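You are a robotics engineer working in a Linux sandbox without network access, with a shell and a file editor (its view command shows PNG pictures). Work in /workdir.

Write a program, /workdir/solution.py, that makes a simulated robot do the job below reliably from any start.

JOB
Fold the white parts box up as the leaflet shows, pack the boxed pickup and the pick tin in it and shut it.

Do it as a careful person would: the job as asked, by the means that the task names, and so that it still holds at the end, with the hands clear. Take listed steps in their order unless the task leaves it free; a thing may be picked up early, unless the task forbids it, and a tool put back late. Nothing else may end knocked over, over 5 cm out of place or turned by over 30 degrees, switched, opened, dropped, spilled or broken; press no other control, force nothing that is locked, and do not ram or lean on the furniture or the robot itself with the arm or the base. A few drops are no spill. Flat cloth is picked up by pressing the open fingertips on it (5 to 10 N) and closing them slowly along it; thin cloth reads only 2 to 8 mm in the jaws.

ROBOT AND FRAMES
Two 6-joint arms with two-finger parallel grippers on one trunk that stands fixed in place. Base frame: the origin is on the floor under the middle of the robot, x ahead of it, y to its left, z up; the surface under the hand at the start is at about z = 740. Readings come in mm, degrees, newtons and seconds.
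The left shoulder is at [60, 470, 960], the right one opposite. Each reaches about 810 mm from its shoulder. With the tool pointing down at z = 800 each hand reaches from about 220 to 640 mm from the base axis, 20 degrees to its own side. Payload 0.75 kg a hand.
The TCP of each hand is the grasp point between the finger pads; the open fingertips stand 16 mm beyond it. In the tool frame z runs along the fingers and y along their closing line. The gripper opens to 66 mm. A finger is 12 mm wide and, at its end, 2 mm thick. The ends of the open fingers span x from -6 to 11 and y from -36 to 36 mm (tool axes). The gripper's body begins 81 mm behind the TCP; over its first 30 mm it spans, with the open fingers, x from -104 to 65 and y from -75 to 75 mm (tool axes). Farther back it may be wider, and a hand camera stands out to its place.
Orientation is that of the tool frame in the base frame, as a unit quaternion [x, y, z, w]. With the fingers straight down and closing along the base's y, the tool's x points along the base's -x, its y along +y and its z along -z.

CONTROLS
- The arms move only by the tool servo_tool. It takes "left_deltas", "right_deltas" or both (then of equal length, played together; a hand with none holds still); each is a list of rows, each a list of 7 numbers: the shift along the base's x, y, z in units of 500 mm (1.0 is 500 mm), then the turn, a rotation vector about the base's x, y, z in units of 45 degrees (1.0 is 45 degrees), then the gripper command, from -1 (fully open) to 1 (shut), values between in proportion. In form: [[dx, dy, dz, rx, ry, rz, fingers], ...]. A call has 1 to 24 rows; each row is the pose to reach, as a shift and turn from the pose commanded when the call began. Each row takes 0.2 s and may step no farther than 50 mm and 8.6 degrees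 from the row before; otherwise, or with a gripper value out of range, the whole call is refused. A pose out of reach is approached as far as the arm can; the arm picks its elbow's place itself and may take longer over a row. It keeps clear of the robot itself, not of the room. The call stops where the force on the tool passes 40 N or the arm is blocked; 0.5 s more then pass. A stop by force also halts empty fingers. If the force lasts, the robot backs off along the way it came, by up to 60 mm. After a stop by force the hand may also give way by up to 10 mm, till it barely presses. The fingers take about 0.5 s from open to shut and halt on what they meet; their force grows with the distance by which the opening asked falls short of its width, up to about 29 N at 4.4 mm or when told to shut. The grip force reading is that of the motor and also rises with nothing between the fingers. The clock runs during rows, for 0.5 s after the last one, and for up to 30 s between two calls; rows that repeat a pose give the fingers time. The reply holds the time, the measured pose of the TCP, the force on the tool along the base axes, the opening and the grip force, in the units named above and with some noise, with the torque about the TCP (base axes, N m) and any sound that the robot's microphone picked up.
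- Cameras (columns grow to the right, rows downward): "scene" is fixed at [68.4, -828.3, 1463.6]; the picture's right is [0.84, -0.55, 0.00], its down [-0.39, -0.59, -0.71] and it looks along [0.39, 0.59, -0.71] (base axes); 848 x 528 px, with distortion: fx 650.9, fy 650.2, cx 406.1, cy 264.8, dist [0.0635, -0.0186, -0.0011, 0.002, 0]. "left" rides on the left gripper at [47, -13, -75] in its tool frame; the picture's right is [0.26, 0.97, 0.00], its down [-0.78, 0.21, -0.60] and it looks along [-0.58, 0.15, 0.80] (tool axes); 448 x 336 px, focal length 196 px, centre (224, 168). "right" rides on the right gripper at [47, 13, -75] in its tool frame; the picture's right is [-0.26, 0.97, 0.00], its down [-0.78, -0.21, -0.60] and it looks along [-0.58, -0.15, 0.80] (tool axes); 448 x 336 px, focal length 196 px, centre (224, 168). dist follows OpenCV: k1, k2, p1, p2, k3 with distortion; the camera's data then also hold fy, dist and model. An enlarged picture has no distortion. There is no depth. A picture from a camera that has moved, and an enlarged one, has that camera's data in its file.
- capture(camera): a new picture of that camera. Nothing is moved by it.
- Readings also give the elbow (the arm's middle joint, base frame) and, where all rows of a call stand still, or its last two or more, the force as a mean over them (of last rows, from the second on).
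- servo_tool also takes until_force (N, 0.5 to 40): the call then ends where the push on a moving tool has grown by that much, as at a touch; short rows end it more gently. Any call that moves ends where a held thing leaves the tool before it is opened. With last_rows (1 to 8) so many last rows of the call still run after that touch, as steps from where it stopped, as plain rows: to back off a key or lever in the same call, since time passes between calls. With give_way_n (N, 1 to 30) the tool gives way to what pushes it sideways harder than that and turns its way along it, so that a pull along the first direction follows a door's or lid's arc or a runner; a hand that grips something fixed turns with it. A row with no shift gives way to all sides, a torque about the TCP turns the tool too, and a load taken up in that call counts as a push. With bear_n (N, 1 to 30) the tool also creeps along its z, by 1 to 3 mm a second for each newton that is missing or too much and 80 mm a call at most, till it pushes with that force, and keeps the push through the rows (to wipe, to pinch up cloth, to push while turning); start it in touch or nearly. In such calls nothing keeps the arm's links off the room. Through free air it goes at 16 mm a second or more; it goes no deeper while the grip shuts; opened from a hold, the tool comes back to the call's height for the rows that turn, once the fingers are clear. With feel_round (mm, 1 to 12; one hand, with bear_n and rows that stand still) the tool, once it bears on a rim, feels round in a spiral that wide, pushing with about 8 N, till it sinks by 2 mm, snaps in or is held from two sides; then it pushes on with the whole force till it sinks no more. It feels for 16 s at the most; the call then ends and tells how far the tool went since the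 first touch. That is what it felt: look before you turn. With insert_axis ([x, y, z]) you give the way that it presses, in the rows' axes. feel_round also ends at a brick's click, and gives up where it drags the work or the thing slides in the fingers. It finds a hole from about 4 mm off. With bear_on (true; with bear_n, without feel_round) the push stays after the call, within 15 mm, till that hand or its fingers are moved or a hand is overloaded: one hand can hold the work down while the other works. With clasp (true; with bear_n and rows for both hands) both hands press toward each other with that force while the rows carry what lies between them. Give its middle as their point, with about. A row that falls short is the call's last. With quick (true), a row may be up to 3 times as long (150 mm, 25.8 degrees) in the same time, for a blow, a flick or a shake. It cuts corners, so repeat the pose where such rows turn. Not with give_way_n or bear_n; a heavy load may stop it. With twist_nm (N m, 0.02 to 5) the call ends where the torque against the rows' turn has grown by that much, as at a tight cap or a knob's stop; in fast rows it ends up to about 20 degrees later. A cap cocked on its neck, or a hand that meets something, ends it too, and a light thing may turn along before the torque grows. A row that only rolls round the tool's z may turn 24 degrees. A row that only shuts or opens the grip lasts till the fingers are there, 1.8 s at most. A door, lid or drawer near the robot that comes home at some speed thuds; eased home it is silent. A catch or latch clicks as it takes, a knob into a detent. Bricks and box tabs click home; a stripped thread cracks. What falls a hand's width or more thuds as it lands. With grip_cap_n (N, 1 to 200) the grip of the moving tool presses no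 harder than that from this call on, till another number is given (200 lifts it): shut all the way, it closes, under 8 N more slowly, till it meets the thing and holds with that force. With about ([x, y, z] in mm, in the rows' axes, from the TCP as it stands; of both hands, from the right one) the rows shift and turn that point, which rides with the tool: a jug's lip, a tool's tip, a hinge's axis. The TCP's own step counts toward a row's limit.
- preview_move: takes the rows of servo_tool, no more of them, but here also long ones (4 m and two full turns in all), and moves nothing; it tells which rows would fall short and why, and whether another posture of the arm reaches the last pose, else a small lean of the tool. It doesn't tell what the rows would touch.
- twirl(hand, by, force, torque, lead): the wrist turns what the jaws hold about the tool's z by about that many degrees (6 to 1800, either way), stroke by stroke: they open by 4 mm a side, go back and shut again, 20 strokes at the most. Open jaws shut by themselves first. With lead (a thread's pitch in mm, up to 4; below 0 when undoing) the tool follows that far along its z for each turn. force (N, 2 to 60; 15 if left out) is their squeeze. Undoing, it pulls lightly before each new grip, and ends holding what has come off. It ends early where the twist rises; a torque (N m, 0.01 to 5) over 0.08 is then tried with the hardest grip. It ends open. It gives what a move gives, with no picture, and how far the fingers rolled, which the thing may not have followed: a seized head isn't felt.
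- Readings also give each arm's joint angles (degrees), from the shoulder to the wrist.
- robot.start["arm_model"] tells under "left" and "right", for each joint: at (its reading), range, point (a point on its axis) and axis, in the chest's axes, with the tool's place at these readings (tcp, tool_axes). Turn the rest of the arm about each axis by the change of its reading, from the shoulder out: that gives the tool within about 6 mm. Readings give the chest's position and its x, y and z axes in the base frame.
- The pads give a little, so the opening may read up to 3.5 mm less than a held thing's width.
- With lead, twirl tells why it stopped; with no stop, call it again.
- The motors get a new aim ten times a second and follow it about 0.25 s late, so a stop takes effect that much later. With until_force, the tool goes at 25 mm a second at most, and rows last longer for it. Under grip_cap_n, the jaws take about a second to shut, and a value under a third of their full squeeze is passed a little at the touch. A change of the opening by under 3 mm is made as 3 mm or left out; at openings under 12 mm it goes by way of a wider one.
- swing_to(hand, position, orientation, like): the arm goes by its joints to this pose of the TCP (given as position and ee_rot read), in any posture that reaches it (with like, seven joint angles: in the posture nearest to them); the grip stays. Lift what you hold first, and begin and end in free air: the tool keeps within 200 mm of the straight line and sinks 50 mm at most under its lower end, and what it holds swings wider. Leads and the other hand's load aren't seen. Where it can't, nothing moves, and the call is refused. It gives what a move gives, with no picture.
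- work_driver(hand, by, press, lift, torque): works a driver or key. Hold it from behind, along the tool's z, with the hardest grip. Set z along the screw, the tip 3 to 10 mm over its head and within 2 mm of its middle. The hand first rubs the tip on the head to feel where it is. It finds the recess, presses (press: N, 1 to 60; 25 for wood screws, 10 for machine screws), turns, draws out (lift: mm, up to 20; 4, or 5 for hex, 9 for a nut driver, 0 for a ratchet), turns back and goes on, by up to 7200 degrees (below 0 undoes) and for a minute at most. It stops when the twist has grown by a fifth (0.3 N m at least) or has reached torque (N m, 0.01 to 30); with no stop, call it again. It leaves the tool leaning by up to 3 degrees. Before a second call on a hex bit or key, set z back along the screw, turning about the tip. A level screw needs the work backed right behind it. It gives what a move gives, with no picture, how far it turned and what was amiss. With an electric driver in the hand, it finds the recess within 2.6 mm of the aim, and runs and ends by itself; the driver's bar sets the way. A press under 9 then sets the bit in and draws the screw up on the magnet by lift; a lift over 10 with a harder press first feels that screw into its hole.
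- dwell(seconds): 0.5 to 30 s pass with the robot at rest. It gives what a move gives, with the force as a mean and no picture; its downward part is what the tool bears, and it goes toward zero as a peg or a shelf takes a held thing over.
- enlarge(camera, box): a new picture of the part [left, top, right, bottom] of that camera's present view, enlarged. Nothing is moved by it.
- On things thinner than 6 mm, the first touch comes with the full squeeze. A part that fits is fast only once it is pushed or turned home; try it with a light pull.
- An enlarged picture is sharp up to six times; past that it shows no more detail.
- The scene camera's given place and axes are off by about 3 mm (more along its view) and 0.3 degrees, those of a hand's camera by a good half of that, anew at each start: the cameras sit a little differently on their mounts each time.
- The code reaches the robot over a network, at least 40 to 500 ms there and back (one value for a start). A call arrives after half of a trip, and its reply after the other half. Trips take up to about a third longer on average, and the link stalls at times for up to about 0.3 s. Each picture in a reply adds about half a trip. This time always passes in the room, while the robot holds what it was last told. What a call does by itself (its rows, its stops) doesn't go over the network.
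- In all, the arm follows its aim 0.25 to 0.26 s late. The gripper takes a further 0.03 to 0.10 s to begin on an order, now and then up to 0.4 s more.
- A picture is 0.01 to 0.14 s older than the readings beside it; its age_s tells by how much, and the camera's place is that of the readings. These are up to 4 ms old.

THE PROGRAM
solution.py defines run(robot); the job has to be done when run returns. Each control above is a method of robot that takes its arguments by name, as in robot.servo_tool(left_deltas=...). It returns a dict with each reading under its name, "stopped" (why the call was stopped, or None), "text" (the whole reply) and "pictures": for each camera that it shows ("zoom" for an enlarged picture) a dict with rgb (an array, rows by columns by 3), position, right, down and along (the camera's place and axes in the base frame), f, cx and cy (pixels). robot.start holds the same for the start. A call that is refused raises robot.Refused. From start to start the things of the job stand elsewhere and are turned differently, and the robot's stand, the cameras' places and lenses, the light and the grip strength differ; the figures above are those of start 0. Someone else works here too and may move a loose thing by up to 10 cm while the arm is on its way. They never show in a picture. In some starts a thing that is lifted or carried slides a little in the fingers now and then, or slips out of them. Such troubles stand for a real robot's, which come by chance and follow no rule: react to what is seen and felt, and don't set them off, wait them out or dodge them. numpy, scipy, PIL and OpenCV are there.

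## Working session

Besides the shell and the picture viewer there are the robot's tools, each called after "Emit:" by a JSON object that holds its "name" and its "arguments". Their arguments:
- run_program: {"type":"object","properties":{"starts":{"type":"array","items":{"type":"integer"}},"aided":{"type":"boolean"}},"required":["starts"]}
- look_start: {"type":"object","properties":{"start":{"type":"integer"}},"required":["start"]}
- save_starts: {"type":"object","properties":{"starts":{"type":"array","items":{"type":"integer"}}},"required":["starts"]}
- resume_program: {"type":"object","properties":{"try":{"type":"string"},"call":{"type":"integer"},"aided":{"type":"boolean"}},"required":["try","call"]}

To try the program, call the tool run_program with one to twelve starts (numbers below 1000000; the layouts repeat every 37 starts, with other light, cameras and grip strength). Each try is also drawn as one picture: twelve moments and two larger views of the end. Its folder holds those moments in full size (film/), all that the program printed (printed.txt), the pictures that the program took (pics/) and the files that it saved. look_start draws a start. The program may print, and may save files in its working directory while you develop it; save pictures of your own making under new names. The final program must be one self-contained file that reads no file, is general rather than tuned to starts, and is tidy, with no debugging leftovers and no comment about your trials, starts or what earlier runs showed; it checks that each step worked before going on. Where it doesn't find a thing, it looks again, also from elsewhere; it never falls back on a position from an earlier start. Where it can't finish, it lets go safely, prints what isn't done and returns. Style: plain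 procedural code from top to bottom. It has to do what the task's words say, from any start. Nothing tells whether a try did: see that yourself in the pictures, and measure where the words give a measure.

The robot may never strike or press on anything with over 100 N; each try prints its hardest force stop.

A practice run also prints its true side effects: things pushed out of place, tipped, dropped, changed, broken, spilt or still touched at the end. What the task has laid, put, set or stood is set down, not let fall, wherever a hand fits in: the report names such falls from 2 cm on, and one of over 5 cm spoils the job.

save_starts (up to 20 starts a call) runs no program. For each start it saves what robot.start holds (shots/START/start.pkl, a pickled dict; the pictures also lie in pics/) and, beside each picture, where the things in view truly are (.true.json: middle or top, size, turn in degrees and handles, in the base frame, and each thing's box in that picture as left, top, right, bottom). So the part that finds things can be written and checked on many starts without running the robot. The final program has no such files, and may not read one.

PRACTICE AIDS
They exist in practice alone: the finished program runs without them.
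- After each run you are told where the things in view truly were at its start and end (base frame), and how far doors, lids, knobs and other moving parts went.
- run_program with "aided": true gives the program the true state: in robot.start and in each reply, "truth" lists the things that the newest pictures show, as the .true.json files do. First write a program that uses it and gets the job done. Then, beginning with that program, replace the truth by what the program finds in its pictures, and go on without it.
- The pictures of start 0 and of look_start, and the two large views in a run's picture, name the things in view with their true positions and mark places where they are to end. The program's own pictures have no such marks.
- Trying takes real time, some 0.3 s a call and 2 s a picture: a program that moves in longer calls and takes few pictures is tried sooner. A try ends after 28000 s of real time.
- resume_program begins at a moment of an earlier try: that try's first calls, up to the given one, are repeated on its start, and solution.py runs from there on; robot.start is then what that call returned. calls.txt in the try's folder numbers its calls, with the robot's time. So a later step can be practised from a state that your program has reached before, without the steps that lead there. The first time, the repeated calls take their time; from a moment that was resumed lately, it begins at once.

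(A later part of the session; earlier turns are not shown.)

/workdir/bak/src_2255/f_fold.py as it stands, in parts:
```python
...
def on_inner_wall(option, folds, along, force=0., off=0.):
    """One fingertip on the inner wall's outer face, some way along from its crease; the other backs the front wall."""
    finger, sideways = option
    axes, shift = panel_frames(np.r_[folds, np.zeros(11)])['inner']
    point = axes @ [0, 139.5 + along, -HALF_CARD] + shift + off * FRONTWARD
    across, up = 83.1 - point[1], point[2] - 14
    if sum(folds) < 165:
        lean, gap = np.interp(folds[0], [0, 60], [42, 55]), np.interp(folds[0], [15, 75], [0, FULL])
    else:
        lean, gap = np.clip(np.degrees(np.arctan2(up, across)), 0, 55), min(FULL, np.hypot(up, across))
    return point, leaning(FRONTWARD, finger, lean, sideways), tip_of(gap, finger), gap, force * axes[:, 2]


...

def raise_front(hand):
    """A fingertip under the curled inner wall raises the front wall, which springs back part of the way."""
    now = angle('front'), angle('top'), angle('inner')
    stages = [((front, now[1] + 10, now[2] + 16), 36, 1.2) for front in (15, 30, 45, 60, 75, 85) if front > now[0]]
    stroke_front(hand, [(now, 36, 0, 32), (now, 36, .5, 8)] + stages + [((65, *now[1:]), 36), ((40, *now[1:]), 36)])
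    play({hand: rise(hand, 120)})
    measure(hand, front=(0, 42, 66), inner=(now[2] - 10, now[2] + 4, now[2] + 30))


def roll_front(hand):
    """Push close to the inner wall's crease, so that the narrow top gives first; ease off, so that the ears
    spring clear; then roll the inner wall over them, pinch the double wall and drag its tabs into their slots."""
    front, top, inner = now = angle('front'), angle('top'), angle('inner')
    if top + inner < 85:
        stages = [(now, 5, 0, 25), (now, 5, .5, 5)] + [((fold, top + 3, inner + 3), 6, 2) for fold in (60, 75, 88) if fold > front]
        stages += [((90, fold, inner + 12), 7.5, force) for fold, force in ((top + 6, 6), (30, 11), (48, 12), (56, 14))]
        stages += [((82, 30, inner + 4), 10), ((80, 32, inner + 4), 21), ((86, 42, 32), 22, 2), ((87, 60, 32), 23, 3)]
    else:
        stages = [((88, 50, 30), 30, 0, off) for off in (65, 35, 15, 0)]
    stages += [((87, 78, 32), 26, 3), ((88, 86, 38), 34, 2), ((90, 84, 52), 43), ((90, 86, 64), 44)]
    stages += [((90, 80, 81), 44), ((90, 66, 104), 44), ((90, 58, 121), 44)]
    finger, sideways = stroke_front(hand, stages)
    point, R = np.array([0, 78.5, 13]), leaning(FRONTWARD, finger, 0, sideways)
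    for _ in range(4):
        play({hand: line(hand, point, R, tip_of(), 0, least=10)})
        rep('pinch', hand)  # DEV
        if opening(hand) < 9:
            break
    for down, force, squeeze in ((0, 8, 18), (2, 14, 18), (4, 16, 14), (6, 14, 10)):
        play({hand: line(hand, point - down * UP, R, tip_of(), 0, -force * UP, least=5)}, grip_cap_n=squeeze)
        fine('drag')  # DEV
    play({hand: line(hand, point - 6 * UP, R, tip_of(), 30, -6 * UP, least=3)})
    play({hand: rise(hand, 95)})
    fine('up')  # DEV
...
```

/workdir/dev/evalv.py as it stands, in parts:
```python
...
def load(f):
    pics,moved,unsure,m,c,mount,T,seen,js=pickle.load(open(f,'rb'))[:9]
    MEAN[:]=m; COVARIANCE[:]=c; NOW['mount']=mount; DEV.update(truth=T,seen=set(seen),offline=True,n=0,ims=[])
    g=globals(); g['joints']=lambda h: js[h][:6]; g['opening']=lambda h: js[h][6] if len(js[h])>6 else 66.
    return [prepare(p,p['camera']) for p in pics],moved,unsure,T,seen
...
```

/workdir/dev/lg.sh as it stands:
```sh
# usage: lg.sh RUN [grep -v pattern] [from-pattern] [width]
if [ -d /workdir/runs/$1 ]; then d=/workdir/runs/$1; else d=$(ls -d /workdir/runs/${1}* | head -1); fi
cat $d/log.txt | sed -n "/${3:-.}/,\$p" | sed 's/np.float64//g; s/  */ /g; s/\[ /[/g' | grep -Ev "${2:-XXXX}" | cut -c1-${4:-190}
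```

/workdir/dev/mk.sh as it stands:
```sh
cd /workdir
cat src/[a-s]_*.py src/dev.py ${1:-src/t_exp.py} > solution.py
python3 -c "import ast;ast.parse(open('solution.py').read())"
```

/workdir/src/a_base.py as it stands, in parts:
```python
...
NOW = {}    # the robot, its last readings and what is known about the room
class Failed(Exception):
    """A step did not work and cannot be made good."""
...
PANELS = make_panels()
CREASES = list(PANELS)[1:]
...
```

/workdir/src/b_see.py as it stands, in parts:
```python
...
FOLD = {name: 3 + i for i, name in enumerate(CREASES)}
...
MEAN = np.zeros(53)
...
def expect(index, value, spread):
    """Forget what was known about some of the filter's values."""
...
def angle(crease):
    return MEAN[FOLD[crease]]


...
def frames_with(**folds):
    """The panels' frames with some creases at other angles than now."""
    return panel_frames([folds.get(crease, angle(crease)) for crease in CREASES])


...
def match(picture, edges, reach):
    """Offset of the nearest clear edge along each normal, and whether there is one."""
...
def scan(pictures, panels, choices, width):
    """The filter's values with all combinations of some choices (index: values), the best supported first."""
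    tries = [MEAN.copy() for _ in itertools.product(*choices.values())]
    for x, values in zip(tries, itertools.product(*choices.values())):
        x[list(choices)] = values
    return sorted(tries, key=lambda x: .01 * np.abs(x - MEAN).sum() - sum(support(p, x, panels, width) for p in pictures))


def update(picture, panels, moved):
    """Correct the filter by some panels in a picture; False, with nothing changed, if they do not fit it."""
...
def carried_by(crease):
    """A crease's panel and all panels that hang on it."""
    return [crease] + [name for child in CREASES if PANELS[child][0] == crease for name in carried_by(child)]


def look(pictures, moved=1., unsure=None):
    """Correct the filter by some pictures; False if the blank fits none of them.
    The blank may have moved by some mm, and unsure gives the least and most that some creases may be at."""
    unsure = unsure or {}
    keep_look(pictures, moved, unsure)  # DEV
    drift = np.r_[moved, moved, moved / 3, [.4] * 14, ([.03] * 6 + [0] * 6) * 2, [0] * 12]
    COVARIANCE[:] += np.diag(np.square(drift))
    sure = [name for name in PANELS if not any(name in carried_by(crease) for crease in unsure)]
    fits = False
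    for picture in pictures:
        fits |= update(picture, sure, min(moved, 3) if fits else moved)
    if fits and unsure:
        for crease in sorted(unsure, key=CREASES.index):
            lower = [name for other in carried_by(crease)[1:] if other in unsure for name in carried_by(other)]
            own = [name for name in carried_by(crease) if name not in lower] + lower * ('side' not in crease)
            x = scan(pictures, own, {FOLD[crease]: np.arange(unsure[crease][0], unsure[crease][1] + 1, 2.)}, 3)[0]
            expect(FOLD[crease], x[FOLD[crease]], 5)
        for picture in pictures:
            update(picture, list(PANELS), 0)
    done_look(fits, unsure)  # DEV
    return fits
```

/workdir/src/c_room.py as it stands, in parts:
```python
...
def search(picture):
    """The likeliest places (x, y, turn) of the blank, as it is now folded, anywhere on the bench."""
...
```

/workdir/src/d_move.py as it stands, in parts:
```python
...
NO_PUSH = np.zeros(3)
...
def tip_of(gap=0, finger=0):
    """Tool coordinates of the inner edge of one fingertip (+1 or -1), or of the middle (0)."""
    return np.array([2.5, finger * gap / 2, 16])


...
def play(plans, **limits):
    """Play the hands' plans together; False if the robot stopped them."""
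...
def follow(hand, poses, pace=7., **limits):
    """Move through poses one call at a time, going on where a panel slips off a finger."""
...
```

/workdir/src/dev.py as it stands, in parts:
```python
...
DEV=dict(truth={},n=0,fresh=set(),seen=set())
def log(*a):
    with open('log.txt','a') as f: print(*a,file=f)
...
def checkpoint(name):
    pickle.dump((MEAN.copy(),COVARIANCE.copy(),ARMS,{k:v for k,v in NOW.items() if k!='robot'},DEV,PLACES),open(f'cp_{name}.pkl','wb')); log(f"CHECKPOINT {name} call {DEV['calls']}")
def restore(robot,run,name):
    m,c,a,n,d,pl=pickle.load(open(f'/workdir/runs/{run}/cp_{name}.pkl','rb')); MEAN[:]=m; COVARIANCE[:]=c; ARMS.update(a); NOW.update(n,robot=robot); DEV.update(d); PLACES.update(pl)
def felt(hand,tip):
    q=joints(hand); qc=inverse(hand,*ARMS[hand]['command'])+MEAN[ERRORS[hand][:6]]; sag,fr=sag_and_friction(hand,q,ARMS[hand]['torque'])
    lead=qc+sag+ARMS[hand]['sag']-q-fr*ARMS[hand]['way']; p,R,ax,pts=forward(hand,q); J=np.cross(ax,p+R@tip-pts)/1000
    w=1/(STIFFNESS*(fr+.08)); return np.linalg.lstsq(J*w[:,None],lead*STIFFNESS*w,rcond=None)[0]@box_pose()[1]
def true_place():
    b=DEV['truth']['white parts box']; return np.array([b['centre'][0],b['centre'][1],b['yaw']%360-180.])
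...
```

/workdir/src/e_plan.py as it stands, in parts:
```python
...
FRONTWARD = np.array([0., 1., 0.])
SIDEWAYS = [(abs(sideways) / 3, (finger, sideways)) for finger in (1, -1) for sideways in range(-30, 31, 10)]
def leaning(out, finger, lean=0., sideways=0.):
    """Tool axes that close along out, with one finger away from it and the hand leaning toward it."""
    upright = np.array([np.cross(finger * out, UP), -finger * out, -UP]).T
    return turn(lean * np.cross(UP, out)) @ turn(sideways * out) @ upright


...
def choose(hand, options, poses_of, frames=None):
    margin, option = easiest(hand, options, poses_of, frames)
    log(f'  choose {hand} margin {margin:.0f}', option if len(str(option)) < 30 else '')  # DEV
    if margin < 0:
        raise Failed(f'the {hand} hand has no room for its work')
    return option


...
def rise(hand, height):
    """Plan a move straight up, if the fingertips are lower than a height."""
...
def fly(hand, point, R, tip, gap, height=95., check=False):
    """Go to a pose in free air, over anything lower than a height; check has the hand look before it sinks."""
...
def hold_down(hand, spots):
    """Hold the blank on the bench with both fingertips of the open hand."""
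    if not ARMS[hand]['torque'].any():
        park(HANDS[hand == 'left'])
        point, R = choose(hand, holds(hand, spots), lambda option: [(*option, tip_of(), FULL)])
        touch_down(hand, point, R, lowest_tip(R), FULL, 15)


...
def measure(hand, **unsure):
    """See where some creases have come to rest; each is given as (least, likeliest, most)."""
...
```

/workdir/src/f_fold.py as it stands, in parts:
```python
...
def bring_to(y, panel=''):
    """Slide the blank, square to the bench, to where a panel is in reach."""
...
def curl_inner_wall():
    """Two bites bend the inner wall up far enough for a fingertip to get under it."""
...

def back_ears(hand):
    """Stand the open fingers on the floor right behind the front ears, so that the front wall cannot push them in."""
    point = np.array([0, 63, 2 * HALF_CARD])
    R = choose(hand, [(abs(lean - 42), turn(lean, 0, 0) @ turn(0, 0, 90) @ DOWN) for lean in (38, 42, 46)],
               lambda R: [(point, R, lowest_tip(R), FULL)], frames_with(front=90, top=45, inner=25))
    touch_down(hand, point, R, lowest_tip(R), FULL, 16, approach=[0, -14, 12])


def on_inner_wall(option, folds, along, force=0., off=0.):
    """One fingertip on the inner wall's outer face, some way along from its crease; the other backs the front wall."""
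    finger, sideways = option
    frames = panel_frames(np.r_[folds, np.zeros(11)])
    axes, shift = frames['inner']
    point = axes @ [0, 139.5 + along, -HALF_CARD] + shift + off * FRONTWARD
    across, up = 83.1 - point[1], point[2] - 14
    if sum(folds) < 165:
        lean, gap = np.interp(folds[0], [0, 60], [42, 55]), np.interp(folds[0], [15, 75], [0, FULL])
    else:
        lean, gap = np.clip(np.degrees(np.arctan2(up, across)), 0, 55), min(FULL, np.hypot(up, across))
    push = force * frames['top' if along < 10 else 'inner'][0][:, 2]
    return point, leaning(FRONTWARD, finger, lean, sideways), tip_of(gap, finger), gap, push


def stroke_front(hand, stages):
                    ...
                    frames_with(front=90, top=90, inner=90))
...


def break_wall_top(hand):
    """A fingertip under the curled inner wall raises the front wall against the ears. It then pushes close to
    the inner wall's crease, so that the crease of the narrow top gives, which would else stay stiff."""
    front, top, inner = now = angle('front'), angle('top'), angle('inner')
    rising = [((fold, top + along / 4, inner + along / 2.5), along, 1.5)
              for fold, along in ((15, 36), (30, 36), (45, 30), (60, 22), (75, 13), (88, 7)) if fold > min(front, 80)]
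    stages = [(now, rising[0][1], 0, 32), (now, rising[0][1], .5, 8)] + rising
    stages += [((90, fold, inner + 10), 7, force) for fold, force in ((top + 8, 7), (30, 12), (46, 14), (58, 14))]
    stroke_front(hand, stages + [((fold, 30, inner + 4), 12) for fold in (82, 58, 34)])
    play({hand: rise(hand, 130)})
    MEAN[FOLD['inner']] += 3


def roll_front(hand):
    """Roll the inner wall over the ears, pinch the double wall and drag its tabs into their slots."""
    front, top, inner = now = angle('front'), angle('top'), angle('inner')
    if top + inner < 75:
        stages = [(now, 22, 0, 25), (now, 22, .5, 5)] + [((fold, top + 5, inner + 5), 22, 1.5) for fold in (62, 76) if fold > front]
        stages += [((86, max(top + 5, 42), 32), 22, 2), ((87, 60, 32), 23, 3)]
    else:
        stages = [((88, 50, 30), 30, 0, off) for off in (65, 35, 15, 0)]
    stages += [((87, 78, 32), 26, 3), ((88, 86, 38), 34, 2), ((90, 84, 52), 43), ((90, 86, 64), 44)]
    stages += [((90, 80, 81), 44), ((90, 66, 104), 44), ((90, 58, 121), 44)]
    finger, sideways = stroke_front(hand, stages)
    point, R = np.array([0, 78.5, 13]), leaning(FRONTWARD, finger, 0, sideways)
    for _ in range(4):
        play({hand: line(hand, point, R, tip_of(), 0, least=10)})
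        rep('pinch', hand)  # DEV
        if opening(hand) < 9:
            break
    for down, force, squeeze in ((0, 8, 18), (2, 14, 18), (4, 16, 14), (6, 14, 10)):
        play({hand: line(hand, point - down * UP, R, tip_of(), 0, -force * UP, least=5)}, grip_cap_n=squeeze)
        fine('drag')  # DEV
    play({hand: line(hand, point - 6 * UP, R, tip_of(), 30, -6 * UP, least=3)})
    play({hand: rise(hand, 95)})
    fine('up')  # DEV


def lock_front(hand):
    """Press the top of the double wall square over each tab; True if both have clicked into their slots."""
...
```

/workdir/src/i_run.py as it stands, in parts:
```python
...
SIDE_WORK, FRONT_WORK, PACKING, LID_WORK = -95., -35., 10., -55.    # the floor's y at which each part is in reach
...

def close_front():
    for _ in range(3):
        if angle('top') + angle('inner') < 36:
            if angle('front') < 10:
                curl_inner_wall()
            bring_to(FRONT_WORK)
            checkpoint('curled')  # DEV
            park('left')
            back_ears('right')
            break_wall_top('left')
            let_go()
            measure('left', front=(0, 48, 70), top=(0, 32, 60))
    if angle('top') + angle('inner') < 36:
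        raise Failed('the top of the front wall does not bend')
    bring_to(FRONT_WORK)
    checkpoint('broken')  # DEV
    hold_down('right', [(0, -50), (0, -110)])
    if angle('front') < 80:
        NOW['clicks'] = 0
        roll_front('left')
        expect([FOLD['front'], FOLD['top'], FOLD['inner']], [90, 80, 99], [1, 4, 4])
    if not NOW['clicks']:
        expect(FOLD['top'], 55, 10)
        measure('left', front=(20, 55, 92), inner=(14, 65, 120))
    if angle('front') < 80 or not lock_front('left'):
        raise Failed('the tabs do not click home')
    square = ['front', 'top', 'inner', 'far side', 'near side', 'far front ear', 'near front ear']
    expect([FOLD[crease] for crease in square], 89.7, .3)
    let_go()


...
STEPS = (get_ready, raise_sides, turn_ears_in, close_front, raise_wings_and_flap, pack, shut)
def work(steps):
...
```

```bash
cd /workdir; python3 - <<'EOF'
import re
p='src/f_fold.py'; s=open(p).read()
a=s.index('def back_ears(hand):'); b=s.index('def on_inner_wall(')
s=s[:a]+s[b:]
s=s.replace("""    push = force * frames['top' if along < 10 else 'inner'][0][:, 2]
    return point, leaning(FRONTWARD, finger, lean, sideways), tip_of(gap, finger), gap, push
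""","""    return point, leaning(FRONTWARD, finger, lean, sideways), tip_of(gap, finger), gap, force * axes[:, 2]
""")
a=s.index('def break_wall_top(hand):'); b=s.index('def roll_front(hand):')
s=s[:a]+'''def raise_front(hand):
    """A fingertip under the curled inner wall raises the front wall, far enough for it to stay half up."""
    front, top, inner = now = angle('front'), angle('top'), angle('inner')
    stages = [(now, 36, 0, 32), (now, 36, .5, 8)]
    stages += [((fold, top + 9, inner + 14), 36, 1.5) for fold in (15, 30, 45, 60, 74, 86) if fold > front]
    stroke_front(hand, stages + [((fold, top + 3, inner + 4), 36) for fold in (58, 28)])
    play({hand: rise(hand, 140)})
    expect(FOLD['top'], top + 5, 2)
    measure(hand, front=(front, 44, 60), inner=(inner - 8, inner + 3, inner + 20))


def break_wall_top(hand):
    """Clamp the inner wall and the narrow top together and bend them over, so that the top's crease gives.
    It would else stay stiff and leave all the fold to its neighbour."""
    def pose(option, front, top, inner, gap, along=3.):
        finger, sideways = option
        frames = frames_with(front=front, top=top, inner=inner)
        axes, shift = frames['top' if along < 7 else 'inner']
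        R = leaning(FRONTWARD, finger, 90 - front - top - inner, sideways)
        return axes @ [0, 132.5 + along, 0] + shift, R, tip_of() + [6 * finger * np.sign(sideways), 0, 0], gap, NO_PUSH

    front, top, inner = now = angle('front'), angle('top'), angle('inner')
    bent = [(40, fold, 0, 0) for fold in (35, 50) if fold > top + inner] + [(35, 65, 0, 0), (30, 80, 0, 0)]
    stages = [(*now, 56, 75), (*now, 46, 30), (*now, 30), (front, top + inner, 0, 0)] + bent
    stages += [(38, 55, 0, 0), (42, 40, 4, 0), (42, 38, 8, 44), (42, 38, 8, 56, 75)]
    option = choose(hand, SIDEWAYS, lambda option: [pose(option, *stage)[:4] for stage in stages])
    fly(hand, *pose(option, *stages[0])[:4], height=130)
    follow(hand, [pose(option, *stage) for stage in stages[1:]], grip_cap_n=200)
    expect(FOLD['inner'], min(inner, 12), 3)
    measure(hand, front=(25, 42, 56), top=(0, 40, 56))


'''+s[b:]
open(p,'w').write(s)

p='src/b_see.py'; s=open(p).read()
old=s[s.index("        for crease in sorted(unsure, key=CREASES.index):"):s.index("        for picture in pictures:\n            update(picture, list(PANELS), 0)")]
new='''        for crease in sorted(unsure, key=CREASES.index):
            below = [other for other in carried_by(crease)[1:] if other in unsure]
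            own = [name for name in carried_by(crease) if 'side' not in crease or name not in below]
            if below and 'side' not in crease:
                pair = {FOLD[name]: np.arange(unsure[name][0], unsure[name][1] + 1, 4.) for name in (crease, below[0])}
                MEAN[:] = scan(pictures, own, pair, 4)[0]
            x = scan(pictures, own, {FOLD[crease]: np.arange(unsure[crease][0], unsure[crease][1] + 1, 2.)}, 3)[0]
            expect(FOLD[crease], x[FOLD[crease]], 5)
'''
s=s.replace(old,new); open(p,'w').write(s)

p='src/i_run.py'; s=open(p).read()
a=s.index('def close_front():'); b=s.index("    if angle('front') < 80:\n        NOW['clicks'] = 0")
s=s[:a]+'''def close_front():
    if angle('front') < 10:
        curl_inner_wall()
    bring_to(FRONT_WORK)
    hold_down('right', [(0, -50), (0, -110)])
    checkpoint('curled')  # DEV
    for _ in range(4):
        if angle('front') < 28:
            raise_front('left')
        elif angle('top') + angle('inner') < 42:
            break_wall_top('left')
    if angle('front') < 28 or angle('top') + angle('inner') < 42:
        raise Failed('the front wall does not stay bent')
    hold_down('right', [(0, -50), (0, -110)])
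    checkpoint('broken')  # DEV
'''+s[b:]
s=s.replace("""    if angle('front') < 80 or not lock_front('left'):
        raise Failed('the tabs do not click home')
    square = ['front', 'top', 'inner', 'far side', 'near side', 'far front ear', 'near front ear']
    expect([FOLD[crease] for crease in square], 89.7, .3)
""","""    square = [FOLD[crease] for crease in ('front', 'far side', 'near side', 'far front ear', 'near front ear')]
    if angle('front') > 80:
        expect(square, 89.5, .7)
    if angle('front') < 80 or not lock_front('left'):
        raise Failed('the tabs do not click home')
    expect(square + [FOLD['top'], FOLD['inner']], 89.7, .3)
""")
open(p,'w').write(s)

p='src/dev.py'; s=open(p).read()
s=s.replace("open(f'cp_{name}.pkl','wb'))","open(f\"cp_{name}_{DEV['calls']}.pkl\",'wb'))")
s=s.replace("def restore(robot,run,name):\n    m,c,a,n,d,pl=pickle.load(open(f'/workdir/runs/{run}/cp_{name}.pkl','rb'));",
"""def restore(robot,run,name):
    import glob
    files=glob.glob(f'/workdir/runs/{run}*/cp_{name}*.pkl'); t=robot.start.get('time')
    cps=[pickle.load(open(f,'rb')) for f in files]
    k=int(np.argmin([abs(c[3]['reply']['time']-t) for c in cps])) if t is not None and len(cps)>1 else 0
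    log('RESTORE',files[k],t,cps[k][3]['reply']['time'],list(robot.start)[:30])
    m,c,a,n,d,pl=cps[k];""")
open(p,'w').write(s)
EOF
cat > src/t_exp.py <<'EOF'
def run(robot):
    restore(robot,'050_','turn_ears_in'); work(STEPS[3:4])
EOF
sh dev/mk.sh; cat dev/dry2.py; grep -n "cp_" dev/*.py | head
```

```text
# usage: dry2.py RUN checkpoint first_step [x y th] : planning-only run with a fake robot and no vision
exec(open('/workdir/dev/fake.py').read())
S.checkpoint=lambda *a:None; S.rep=lambda *a:None; S.fine=lambda *a:None; S.note=lambda *a:None
S.look=lambda *a,**k:True; S.photo=lambda *a,**k:None; S.see_item=lambda *a:True
rf=S.roll_front
def roll(h): rf(h); S.NOW['clicks']=2
S.roll_front=roll
import glob
f=Fake(); S.restore(f,os.path.basename(glob.glob('/workdir/runs/'+sys.argv[1]+'*')[0]),sys.argv[2]); S.DEV['strict']=True
if len(sys.argv)>5: S.MEAN[:3]=[float(a) for a in sys.argv[5:8]]
S.work(S.STEPS[int(sys.argv[3]):int(sys.argv[4])])
```

```bash
cd /workdir; cat dev/fake.py | head -40; sed -i "s/t=robot.start.get('time')/t=getattr(robot,'start',{}).get('time')/; s/,list(robot.start)\[:30\])/)/" src/dev.py; sh dev/mk.sh; for s in 9 1; do python3 dev/dry2.py 050_start$s turn_ears_in 3 4 2>&1 | tail -22 | cut -c1-150; done
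```

```text
import sys,os,types
sys.path.insert(0,'/workdir'); os.makedirs('/tmp/fk',exist_ok=True); os.chdir('/tmp/fk')
import solution as S, numpy as np
from scipy.spatial.transform import Rotation
class Fake:
    def dwell(s,**k): return S.NOW["reply"]
    verbose=False
    def servo_tool(s,**k):
        r=dict(S.NOW['reply'],stopped=None,text=''); r.pop('truth',None)
        for h in S.HANDS:
            if h+'_deltas' in k:
                if s.verbose: print(h,'\n',np.array(k[h+'_deltas'])*[500,500,500,45,45,45,33])
                p,R=S.forward(h,S.ARMS[h]['q']-S.MEAN[S.ERRORS[h][:6]])[:2]
                r[h+'_position']=p; r[h+'_ee_rot']=Rotation.from_matrix(R).as_quat(); r[h+'_gripper_width']=S.ARMS[h]['gap']
                if s.verbose: print('q',S.ARMS[h]['q'])
        return r
S.log=lambda *a:print(*a)
RESTORE /workdir/runs/050_start9/cp_turn_ears_in.pkl None 941.1
STEP close_front 0
  choose left margin 10 (1, -20)
  gripped 0 expected 61.7
  choose left margin 10 (1, -20)
  gripped 0 expected 61.5
  choose right margin 25 
  choose left margin 25 (-1, 10)
  choose left margin 17 (-1, 0)
  choose left margin 12 (-1, 10)
  choose left margin 25 
  choose left margin 25 
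RESTORE /workdir/runs/050_start17/cp_turn_ears_in.pkl None 977.3
STEP close_front 0
  choose left margin 10 (1, -20)
  gripped 0 expected 61.7
  choose left margin 10 (1, -20)
  gripped 0 expected 61.5
  choose right margin 25 
  choose left margin 25 (-1, 10)
  choose left margin 17 (-1, 0)
  choose left margin 12 (-1, 10)
  choose left margin 25 
  choose left margin 25 
```

Emit:
{"name": "resume_program", "arguments": {"try": "runs/050_start9", "call": 388, "aided": true}}

```text
start 9: the program ran to its end; ended at 1143 s after 99 calls; force stops 1, the hardest at 40 N; side effects: none; picture: runs/051_start9/film.png
truly, at the start (base frame, mm): white parts box middle [406.0, -213.0, 741.0], turned -171.0 degrees; boxed pickup middle [608.0, 135.0, 750.0], turned -8.0 degrees; white parts box inside top [406.0, -215.0, 743.0], turned -171.0 degrees; pick tin middle [423.0, 111.0, 749.0], turned -96.0 degrees; white parts box back wall middle [423.0, -319.0, 741.0], turned to -0.0 degrees (shut 90.0, open 0.0); white parts box inner wall middle [380.0, -51.0, 741.0], turned to -0.0 degrees (shut 90.0, open 0.0); white parts box right side middle [295.0, -231.0, 741.0], turned to -0.0 degrees (shut 90.0, open 0.0); white parts box right back ear middle [312.0, -336.0, 741.0], turned to 0.0 degrees (shut 90.0, open 0.0); white parts box wall top middle [385.0, -79.0, 741.0], turned to -0.0 degrees (shut 90.0, open 0.0); white parts box left side middle [517.0, -196.0, 741.0], turned to 0.0 degrees (shut 90.0, open 0.0); white parts box left back ear middle [533.0, -301.0, 741.0], turned to 0.0 degrees (shut 90.0, open 0.0); white parts box front wall middle [389.0, -107.0, 741.0], turned to -0.0 degrees (shut 90.0, open 0.0); white parts box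 lid middle [439.0, -420.0, 741.0], turned to 0.0 degrees (shut 90.0, open 0.0); white parts box right front ear middle [279.0, -124.0, 741.0], turned to -0.0 degrees (shut 90.0, open 0.0); white parts box right lid wing middle [339.0, -439.0, 741.0], turned to 0.0 degrees (shut 90.0, open 0.0); white parts box left front ear middle [500.0, -89.0, 741.0], turned to -0.0 degrees (shut 90.0, open 0.0)
truly, at the end (base frame, mm): white parts box middle [389.0, -26.0, 741.0], turned 180.0 degrees; boxed pickup middle [608.0, 135.0, 750.0], turned -8.0 degrees; white parts box inside top [389.0, -28.0, 743.0], turned 180.0 degrees; pick tin middle [427.0, 234.0, 749.0], turned 54.0 degrees; white parts box back wall middle [389.0, -134.0, 742.0], turned to 0.0 degrees (shut 90.0, open 0.0); white parts box left back ear middle [449.0, -103.0, 769.0], turned to 93.0 degrees (shut 90.0, open 0.0); white parts box right back ear middle [330.0, -106.0, 768.0], turned to 85.8 degrees (shut 90.0, open 0.0); white parts box left side middle [478.0, -27.0, 767.0], turned to 86.0 degrees (shut 90.0, open 0.0); white parts box right side middle [302.0, -26.0, 767.0], turned to 87.8 degrees (shut 90.0, open 0.0); white parts box lid middle [388.0, -236.0, 742.0], turned to -0.0 degrees (shut 90.0, open 0.0); white parts box left front ear middle [449.0, 52.0, 769.0], turned to 89.1 degrees (shut 90.0, open 0.0); white parts box right front ear middle [332.0, 53.0, 768.0], turned to 89.2 degrees (shut 90.0, open 0.0); white parts box inner wall middle [390.0, 64.0, 798.0], turned to 69.8 degrees (shut 90.0, open 0.0); white parts box front wall middle [390.0, 71.0, 762.0], turned to 51.9 degrees (shut 90.0, open 0.0); white parts box left lid wing middle [489.0, -240.0, 742.0], turned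 to 0.2 degrees (shut 90.0, open 0.0); white parts box right lid wing middle [286.0, -238.0, 742.0], turned to 0.2 degrees (shut 90.0, open 0.0)
truly, parts that move: white parts box back wall turns from 90 (shut) to 0 (open) degrees: -0 at the start, -0.7 to 0.4 on the way, 0 at the end; white parts box inner wall turns from 90 (shut) to 0 (open) degrees: -0 at the start, -0.2 to 117.8 on the way, 69.8 at the end; white parts box right side turns from 90 (shut) to 0 (open) degrees: -0 at the start, -0 to 153.3 on the way, 87.8 at the end; white parts box right back ear turns from 90 (shut) to 0 (open) degrees: 0 at the start, -41.5 to 172 on the way, 85.8 at the end; white parts box wall top turns from 90 (shut) to 0 (open) degrees: -0 at the start, -0.1 to 67.1 on the way, 35.9 at the end; white parts box left side turns from 90 (shut) to 0 (open) degrees: 0 at the start, 0 to 149.4 on the way, 86 at the end; white parts box left back ear turns from 90 (shut) to 0 (open) degrees: 0 at the start, -28.1 to 172 on the way, 93 at the end; white parts box front wall turns from 90 (shut) to 0 (open) degrees: -0 at the start, -0.2 to 91 on the way, 51.9 at the end
close_front: the tabs do not click home
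```

```bash
cd /workdir; sh dev/lg.sh 051 'choose|flight' 'CHECKPOINT curled' 170 | head -80
```

```text
CHECKPOINT curled call 410
 look83 l99/133 box=[390.9 -37.9 1. ] off=[5.9 6.1 -0. ]
 . l #414 tip=[3.2 186. 12.2] miss=[3.2 4. -1.6] F=[-3 4 2] w=0.0/0.0 | Sn=86 Efn=98 T=1 I=14 box=385,-44,1 t0
 . l #415 tip=[-0.2 154.8 49.1] miss=[-0.2 -3.6 2.2] F=[0 0 -2] w=0.0/0.0 | 
 . l #416 tip=[0.9 138.7 68.3] miss=[0.9 -5.3 3.1] F=[2 -1 -2] w=16.6/0.0 | 
 . l #417 tip=[-1.4 121.4 80.4] miss=[-1.4 -4. 1.2] F=[-2 1 2] w=32.9/0.0 | 
 . l #418 tip=[-2.3 100.5 87.8] miss=[-2.3 -3.3 -0.1] F=[-3 2 1] w=49.7/0.1 | 
 . l #419 tip=[-2. 79.8 89.6] miss=[-2. -2.4 -1.1] F=[-2 2 2] w=65.0/0.1 | 
 . l #420 tip=[-1. 61.8 87.1] miss=[-1. -1.8 -1.8] F=[-3 2 2] w=65.0/0.1 | 
 . l #421 tip=[-2.2 117. 85.6] miss=[-2.2 -0.5 -1. ] F=[2 -2 -3] w=47.0/0.1 | 
 . l #422 tip=[-0.3 154.5 56.9] miss=[-0.3 -0.7 -0.3] F=[3 -1 -3] w=14.4/0.1 | 
 look84 s270/300 l112/132 s291/320 l166/184 F=1~1(-0) T=9~2(2) I=5~3(14) box=[392. -39.6 0.9] off=[7. 4.4 -0.1] BAD
 look85 l124/165 I=5~3(14) box=[392. -39.9 1. ] off=[7. 4.1 -0. ] BAD
 . l #430 tip=[0.5 184.8 5.3] miss=[0.5 1.4 0.1] F=[-3 3 2] w=0.0/25.4 | 
 . l #431 tip=[1.2 165.9 43.4] miss=[1.2 2.1 1.5] F=[0 4 -3] w=0.0/25.5 | F=10 T=12 I=31
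 . l #432 tip=[1.4 151.1 63. ] miss=[1.4 0.6 1.3] F=[3 0 -4] w=16.3/0.0 | F=24
 . l #433 tip=[1.5 134.2 78.8] miss=[1.5 1.6 1.3] F=[-3 4 3] w=33.1/0.0 | F=39
 . l #434 tip=[1.9 113.4 88.7] miss=[1.9 2.2 0.6] F=[-3 4 2] w=49.4/0.0 | F=54
 . l #435 tip=[0.5 91.5 92.9] miss=[0.5 2.2 0.1] F=[-3 2 2] w=64.8/0.1 | F=69 I=28
 . l #436 tip=[1.2 72.9 92. ] miss=[1.2 2.7 -0.4] F=[-2 5 2] w=64.8/0.1 | F=82 T=10
 . l #437 tip=[-0.9 127.4 85.1] miss=[-0.9 2.8 0.6] F=[3 -1 -3] w=46.1/0.1 | F=53 T=5 I=18
 . l #438 tip=[-0.6 163.3 51.3] miss=[-0.6 2.9 -0.6] F=[1 -1 -4] w=14.4/0.0 | F=39 I=16
 look86 s265/297 l127/140 s286/320 l143/157 F=40~1(39) T=7~2(3) I=9~2(16) box=[392.4 -40.2 0.8] off=[7.4 3.8 -0.2]
 . l #445 tip=[1. 137.1 58.7] miss=[1. -0.8 0.1] F=[0 1 2] w=47.3/0.0 | 
 . l #446 tip=[0.4 122.7 36.2] miss=[0.4 0.2 -0.3] F=[-2 2 3] w=30.5/0.1 | 
 . l #447 tip=[0.8 122.4 36.1] miss=[0.8 0.2 -0.6] F=[-2 5 4] w=2.4/32.9 | T=7
 . l #448 tip=[1.3 117.7 41.6] miss=[1.3 -3.6 4.5] F=[-2 1 3] w=2.4/33.0 | F=47 T=16
 . l #449 tip=[1.2 117.5 41.8] miss=[1.2 -3.1 4.6] F=[-4 5 6] w=2.4/33.1 | T=31
 . l #450 tip=[1.5 122.2 36.2] miss=[1.5 -0.6 2.6] F=[-4 5 7] w=2.4/33.3 | F=38 T=50
 . l #451 tip=[1.4 124.3 32.2] miss=[1.4 -0.3 2.4] F=[-5 8 5] w=2.4/33.0 | F=32 T=65
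 . l #452 tip=[1.3 121.3 37.3] miss=[1.3 -0.3 1.5] F=[6 -5 -2] w=2.4/32.9 | F=39 T=44 I=13
 . l #453 tip=[1.3 120.5 38.5] miss=[1.3 0.7 -0. ] F=[4 -5 -2] w=2.4/33.7 | F=41 T=38 I=10
 . l #454 tip=[-0.7 118.8 37. ] miss=[-0.7 -1.2 -1.5] F=[-3 4 0] w=43.7/0.0 | F=40 T=32 I=13
 . l #455 tip=[-1.3 119.7 111.5] miss=[-1.3 -3.3 1.1] F=[0 -1 -2] w=55.7/0.0 | 
 look87 s266/299 l33/56 s290/324 l86/113 F=40~1(40) T=35~2(32) I=8~3(13) box=[392.8 -40.1 0.8] off=[7.8 3.9 -0.2]
CHECKPOINT broken call 458
 look88 l76/84 I=8~3(13) box=[391.7 -39.2 1. ] off=[6.7 4.8 -0. ]
 . l #462 tip=[-0.6 131.7 63.2] miss=[-0.6 0.2 0.6] F=[-3 3 3] w=27.6/0.0 | 
 . l #463 tip=[-0.7 96.2 73.2] miss=[-0.7 0.3 -0.6] F=[-3 2 3] w=51.1/0.1 | F=63 T=36 I=16
 . l #464 tip=[-0.5 77.9 74.5] miss=[-0.5 -0.1 -0.6] F=[-2 3 3] w=66.0/0.2 | F=72 T=44 I=19
 . l #465 tip=[-0.5 60.5 65.7] miss=[-0.5 -0.2 -1. ] F=[-3 3 4] w=66.0/0.3 | F=82 T=56 I=24
 . l #466 tip=[-0.8 56.5 56.1] miss=[-0.8 1. -1.9] F=[-1 1 6] w=53.0/2.2 | F=85 T=67 I=31
 . l #467 tip=[-0.6 51.5 55.1] miss=[-0.6 -0.7 7.1] F=[0 0 7] w=46.8/2.6 | Efn=106 F=90 T=64
 STOP stopped in row 4 (left hand): the held thing left the tool; the commanded pose is now the measured one
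 . l #469 tip=[3.7 45. 50.9] miss=[0. 0. 0.] F=[-5 8 22] w=41.0/3.7 | Sn=87 Eff=99 Efn=104 F=91 T=52 I=55
 STOP stopped in row 4 (left hand): the held thing left the tool; the commanded pose is now the measured one
 STOP stopped in row 3 (left hand): the held thing left the tool; the commanded pose is now the measured one
 . l #472 tip=[0.6 43.8 22.5] miss=[0. 0. 0.] F=[4 -6 -2] w=41.0/3.0 | Sf=88 Sn=88 Eff=89 Efn=89 F=86 T=58 I=82 box=389,-42,-1 t1
 STOP stopped in row 2 (left hand): the held thing left the tool; the commanded pose is now the measured one
 . l #474 tip=[-0.8 52.1 13.4] miss=[0. 0. 0.] F=[-4 4 1] w=23.0/2.9 | Sf=88 Sn=88 F=89 T=54 I=108 box=389,-46,0 t0
 . l #475 tip=[0. 59.1 12.4] miss=[0. 0.1 -0.1] F=[-1 1 2] w=24.5/1.2 | T=57 I=104 box=389,-43,0 t0
 . l #476 tip=[-1.1 65.3 13.3] miss=[-1.1 -0.8 1.1] F=[6 -7 -2] w=17.0/1.6 | T=60 I=110
 . l #477 tip=[-0.8 70.1 13.3] miss=[-0.8 -3.3 1.1] F=[5 -7 -3] w=9.1/2.8 | F=90 T=62 I=118 box=389,-46,0 t0
pinch l #478 tip=[-0.3 77.3 13.7] miss=[-0.3 -1.2 0.7] F=[3 -4 1] w=8.2/32.2 | box=389,-43,0 t0
drag tip=[-0.5 78.5 12.9] lean=-0.1 F=[-2. 0. 14.] w=8.4/17.4 F=90.4 T=61.9 I=117.7 [389.0, -43.0, 742.0] 0
drag tip=[-0.4 78.3 12.7] lean=0.0 F=[-1. 1. 21.] w=8.4/17.3 F=90.4 T=62.0 I=117.6 [389.0, -43.0, 742.0] 0
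drag tip=[0.1 78.3 11.4] lean=0.0 F=[-5. 5. 21.] w=8.4/13.5 F=90.4 T=62.9 I=116.7 [389.0, -43.0, 742.0] 0
drag tip=[0.1 78.3 7.2] lean=-0.1 F=[0. -2. 16.] w=8.6/10.9 F=90.3 T=63.8 I=115.9 [389.0, -43.0, 742.0] 0
up tip=[2.6 77.5 97.6] lean=0.3 F=[-0. 1. -2.] w=29.8/0.1 F=51.9 T=35.9 I=69.8 [389.0, -26.0, 741.0] 0
 look89 s206/278 l22/45 s227/314 l58/103 F=58~1(52) I=34~4(70) Eff=94~1(89) Efn=99~1(89) Ebn=93~1(86) box=[396.3 -22. -0.1] off=[7.3 4. -0.1] BAD
FAILED the tabs do not click home
```

```bash
cd /workdir
for s in 1 3 8 9 17; do echo "== $s"; sh dev/lg.sh 050_start$s 'choose|flight' 'STEP raise_sides' 400 | awk '/CHECKPOINT raise_sides/{exit} {print}' | grep -E '^press|Ebf=.*~|Ebn=.*~' | sed 's/.*\(([0-9, ]*)\) r #.*F=\(\[[^]]*\]\).*|/\1\2/; s/look[0-9]* [^S]*//; s/box=.*//' | tr '\n' ';' | cut -c1-1200; echo; done
```

```text
== 1
 Sf=70~0(70) Eff=-1~0(-1) Ebf=-3~1(-1) ; Sn=75~0(76) Efn=4~5(-4) Ebn=-4~0(-4) ;(152, 6)[5 0 13] Sf=141 Sn=76 Eff=-8 Efn=-4 Ebf=-8 Ebn=-4 ;(158, 9)[7 0 17] Sf=144 Eff=-14 Ebf=-14;(162, 12)[8 2 21] Sf=146 Eff=-20 Ebf=-20;(165, 15)[7 -1 24] Sf=149 Eff=-26 Ebf=-26; Sf=84~0(84) Eff=-11~1(-10) Ebf=-11~0(-10) ;(152, 6)[-11 -7 17] Sf=84 Sn=145 Eff=-10 Efn=-17 Ebf=-10 Ebn=-17;(158, 9)[-14 -10 25] Sn=148 Efn=-25 Ebn=-25 ;(162, 12)[-13 -8 27] Sn=151 Efn=-32 Ebn=-32; Sn=85~0(85) Efn=-14~0(-14) Ebn=-15~0(-14) ;(152, 6)[4 1 10] Sf=145 Sn=85 Eff=-18 Efn=-14 Ebf=-18 Ebn=-14;(158, 9)[6 2 16] Sf=147 Eff=-23 Ebf=-23;(162, 12)[8 0 17] Sf=149 Eff=-28 Ebf=-28;(165, 15)[10 3 20] Sf=150 Eff=-32 Ebf=-32; Sf=87~0(87) Eff=-13~1(-13) Ebf=-14~1(-13) ;(152, 6)[-9 -6 16] Sf=87 Sn=148 Eff=-13 Efn=-25 Ebf=-13 Ebn=-25;(158, 9)[-13 -9 23] Sn=150 Efn=-32 Ebn=-32;(162, 12)[-14 -9 25] Sn=153 Efn=-41 Ebn=-42; Sn=87~0(89) Efn=-20~0(-20) Ebn=-20~0(-20) ;

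== 3
 Sf=73~0(74) Eff=0~0(0) Ebf=1~1(0) ; Sn=73~0(74) Efn=-5~1(-5) Ebn=-6~0(-5) ;(152, 6)[3 -3 13] Sf=141 Sn=74 Eff=-8 Efn=-5 Ebf=-8 Ebn=-5 ;(158, 9)[6 -1 16] Sf=144 Eff=-14 Ebf=-14;(162, 12)[7 -1 21] Sf=146 Eff=-21 Ebf=-21;(165, 15)[8 0 23] Sf=149 Eff=-28 Ebf=-28;(168, 18)[7 -1 27] Sf=151 Eff=-34 Ebf=-35; Sf=86~0(87) Eff=-16~1(-16) Ebf=-17~1(-16) ;(152, 6)[-10 -6 15] Sf=87 Sn=145 Eff=-16 Efn=-17 Ebf=-16 Ebn=-18 ;(158, 9)[-12 -9 21] Sn=148 Efn=-25 Ebn=-25;(162, 12)[-10 -7 25] Sn=151 Efn=-32 Ebn=-32 ; Sn=85~0(85) Efn=-18~1(-14) Ebn=2~1(-15) ; ;(152, 6)[-10 -5 15] Sn=148 Efn=-26 Ebn=-26;(158, 9)[-10 -6 21] Sn=151 Efn=-33 Ebn=-33 ;(162, 12)[-10 -6 23] Sn=154 Efn=-43 Ebn=-44; Sn=88~0(89) Efn=-21~1(-21) Ebn=-22~0(-22) ;

== 8
 Sf=73~0(74) Eff=-1~0(-1) Ebf=-2~1(-1) ; Sn=70~0(71) Efn=-1~0(-1) Ebn=-1~0(-1) ;(152, 6)[3 -3 15] Sf=142 Sn=71 Eff=-10 Efn=-1 Ebf=-10 Ebn=-1 ;(158, 9)[8 0 20] Sf=145 Eff=-18 Ebf=-18;(162, 12)[10 0 22] Sf=148 Eff=-24 Ebf=-24;(165, 15)[9 -1 21] Sf=150 Eff=-32 Ebf=-32;(168, 18)[10 2 24] Sf=153 Eff=-41 Ebf=-42; Sf=88~0(89) Eff=-23~1(-22) Ebf=-23~0(-22) ;(152, 6)[-11 -7 16] Sf=89 Sn=144 Eff=-22 Efn=-14 Ebf=-22 Ebn=-14;(158, 9)[-11 -9 21] Sn=148 Efn=-23 Ebn=-23;(162, 12)[-11 -8 24] Sn=150 Efn=-32 Ebn=-32;(165, 15)[-11 -7 24] Sn=154 Efn=-44 Ebn=-44; Sn=88~0(88) Efn=-24~0(-24) Ebn=-24~1(-24) ;

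== 9
 Sf=71~0(71) Eff=-2~0(-1) Ebf=-1~0(-1) ; Sn=38~0(38) Efn=0~0(0) Ebn=-2~0(0) ; Sn=69~0(70) Efn=-1~0(-1) Ebn=-1~0(-1) ;(152, 6)[5 -1 15] Sf=142 Sn=70 Eff=-9 Efn=-1 Ebf=-9 Ebn=-1 ;(158, 9)[3 -5 20] Sf=144 Eff=-16 Ebf=-16;(162, 12)[7 -2 21] Sf=147 Eff=-21 Ebf=-22;(165, 15)[5 -3 29] Sf=149 Eff=-28 Ebf=-28; Sf=85~0(85) Eff=-12~0(-12) Ebf=-12~0(-12) ;(152, 6)[-12 -8 19] Sf=85 Sn=144 Eff=-12 Efn=-14 Ebf=-12 Ebn=-14;(158, 9)[-12 -8 23] Sn=148 Efn=-23 Ebn=-23 ;(162, 12)[-13 -9 26] Sn=150 Efn=-31 Ebn=-31;(165, 15)[-14 -8 29] Sn=153 Efn=-41 Ebn=-42; Sn=86~0(87) Efn=-21~1(-21) Ebn=-21~0(-21) ;

== 17
 Sf=72~0(73) Eff=-1~0(-1) Ebf=-1~0(-1) ; Sn=43~0(44) Efn=0~0(0) Ebn=-2~1(0) ; Sn=71~0(73) Efn=1~0(0) Ebn=-0~1(0) ;(152, 6)[4 0 14] Sf=140 Sn=73 Eff=-6 Efn=0 Ebf=-6 Ebn=0 ;(158, 9)[4 -1 15] Sf=143 Eff=-12 Ebf=-12;(162, 12)[6 1 18] Sf=146 Eff=-19 Ebf=-20;(165, 15)[6 1 24] Sf=149 Eff=-27 Ebf=-27;(168, 18)[6 0 35] Sf=151 Eff=-34 Ebf=-34; Sf=87~0(87) Eff=-18~1(-16) Ebf=-17~0(-17) ;(152, 6)[-10 -7 17] Sf=87 Sn=144 Eff=-16 Efn=-14 Ebf=-17 Ebn=-14 ;(158, 9)[-11 -9 24] Sn=148 Efn=-23 Ebn=-23;(162, 12)[-11 -9 26] Sn=150 Efn=-32 Ebn=-32; Sn=85~0(86) Efn=-16~0(-15) Ebn=-15~0(-15) ;(152, 6)[-12 -10 18] Sn=149 Efn=-28 Ebn=-28 ;(158, 9)[-13 -12 24] Sn=152 Efn=-38 Ebn=-38;(162, 12)[-11 -9 23] Sn=157 Efn=-55 Ebn=-56; Sn=90~0(91) Efn=-32~0(-32) Ebn=-17~1(-32) ;
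```

```bash
cd /workdir; python3 - <<'EOF'
import re,glob,numpy as np
for d in sorted(glob.glob('runs/050_start*')):
    out=[]
    for l in open(d+'/log.txt'):
        m=re.match(r'press (\w+) \((\d+), \d+\).*?tip=\[(.*?)\].*\|(.*)',l)
        if m:
            p=np.array(m[3].split(),float); k='Sf' if m[1]=='far' else 'Sn'; t=re.search(k+r'=(\d+)',m[4])
            if t and int(t[1])>147:
                a=86.5-abs(p[0]); r=np.hypot(a,p[2]-1.5); f=180-np.degrees(np.arctan2(p[2]-1.5,a))+np.degrees(np.arcsin(2.4/r))
                out.append(f"{k[1]}{t[1]}:{f-int(t[1]):+.1f}(r{r:.0f})")
    print(d[-7:],' '.join(out))
EOF
```

```text
_start0 
_start1 f149:+0.7(r40) n148:+3.6(r45) n151:+3.0(r45) f149:+0.2(r41) f150:+1.1(r40) n148:+0.4(r44) n150:+1.8(r44) n153:+2.3(r45)
start12 
start17 f149:-1.7(r41) f151:-0.7(r41) n148:+2.8(r45) n150:+3.2(r45) n149:+0.1(r45) n152:+1.0(r45) n157:+0.8(r46)
_start3 f149:+0.6(r42) f151:+0.9(r42) n148:+3.2(r46) n151:+3.3(r46) n148:+1.3(r45) n151:+2.1(r47) n154:+2.0(r47)
_start6 
_start8 f148:-1.7(r40) f150:-1.4(r40) f153:-1.3(r40) n148:+0.4(r44) n150:+1.2(r44) n154:+0.3(r44)
_start9 f149:-0.1(r39) n148:+2.0(r44) n150:+2.4(r44) n153:+2.3(r44)
```

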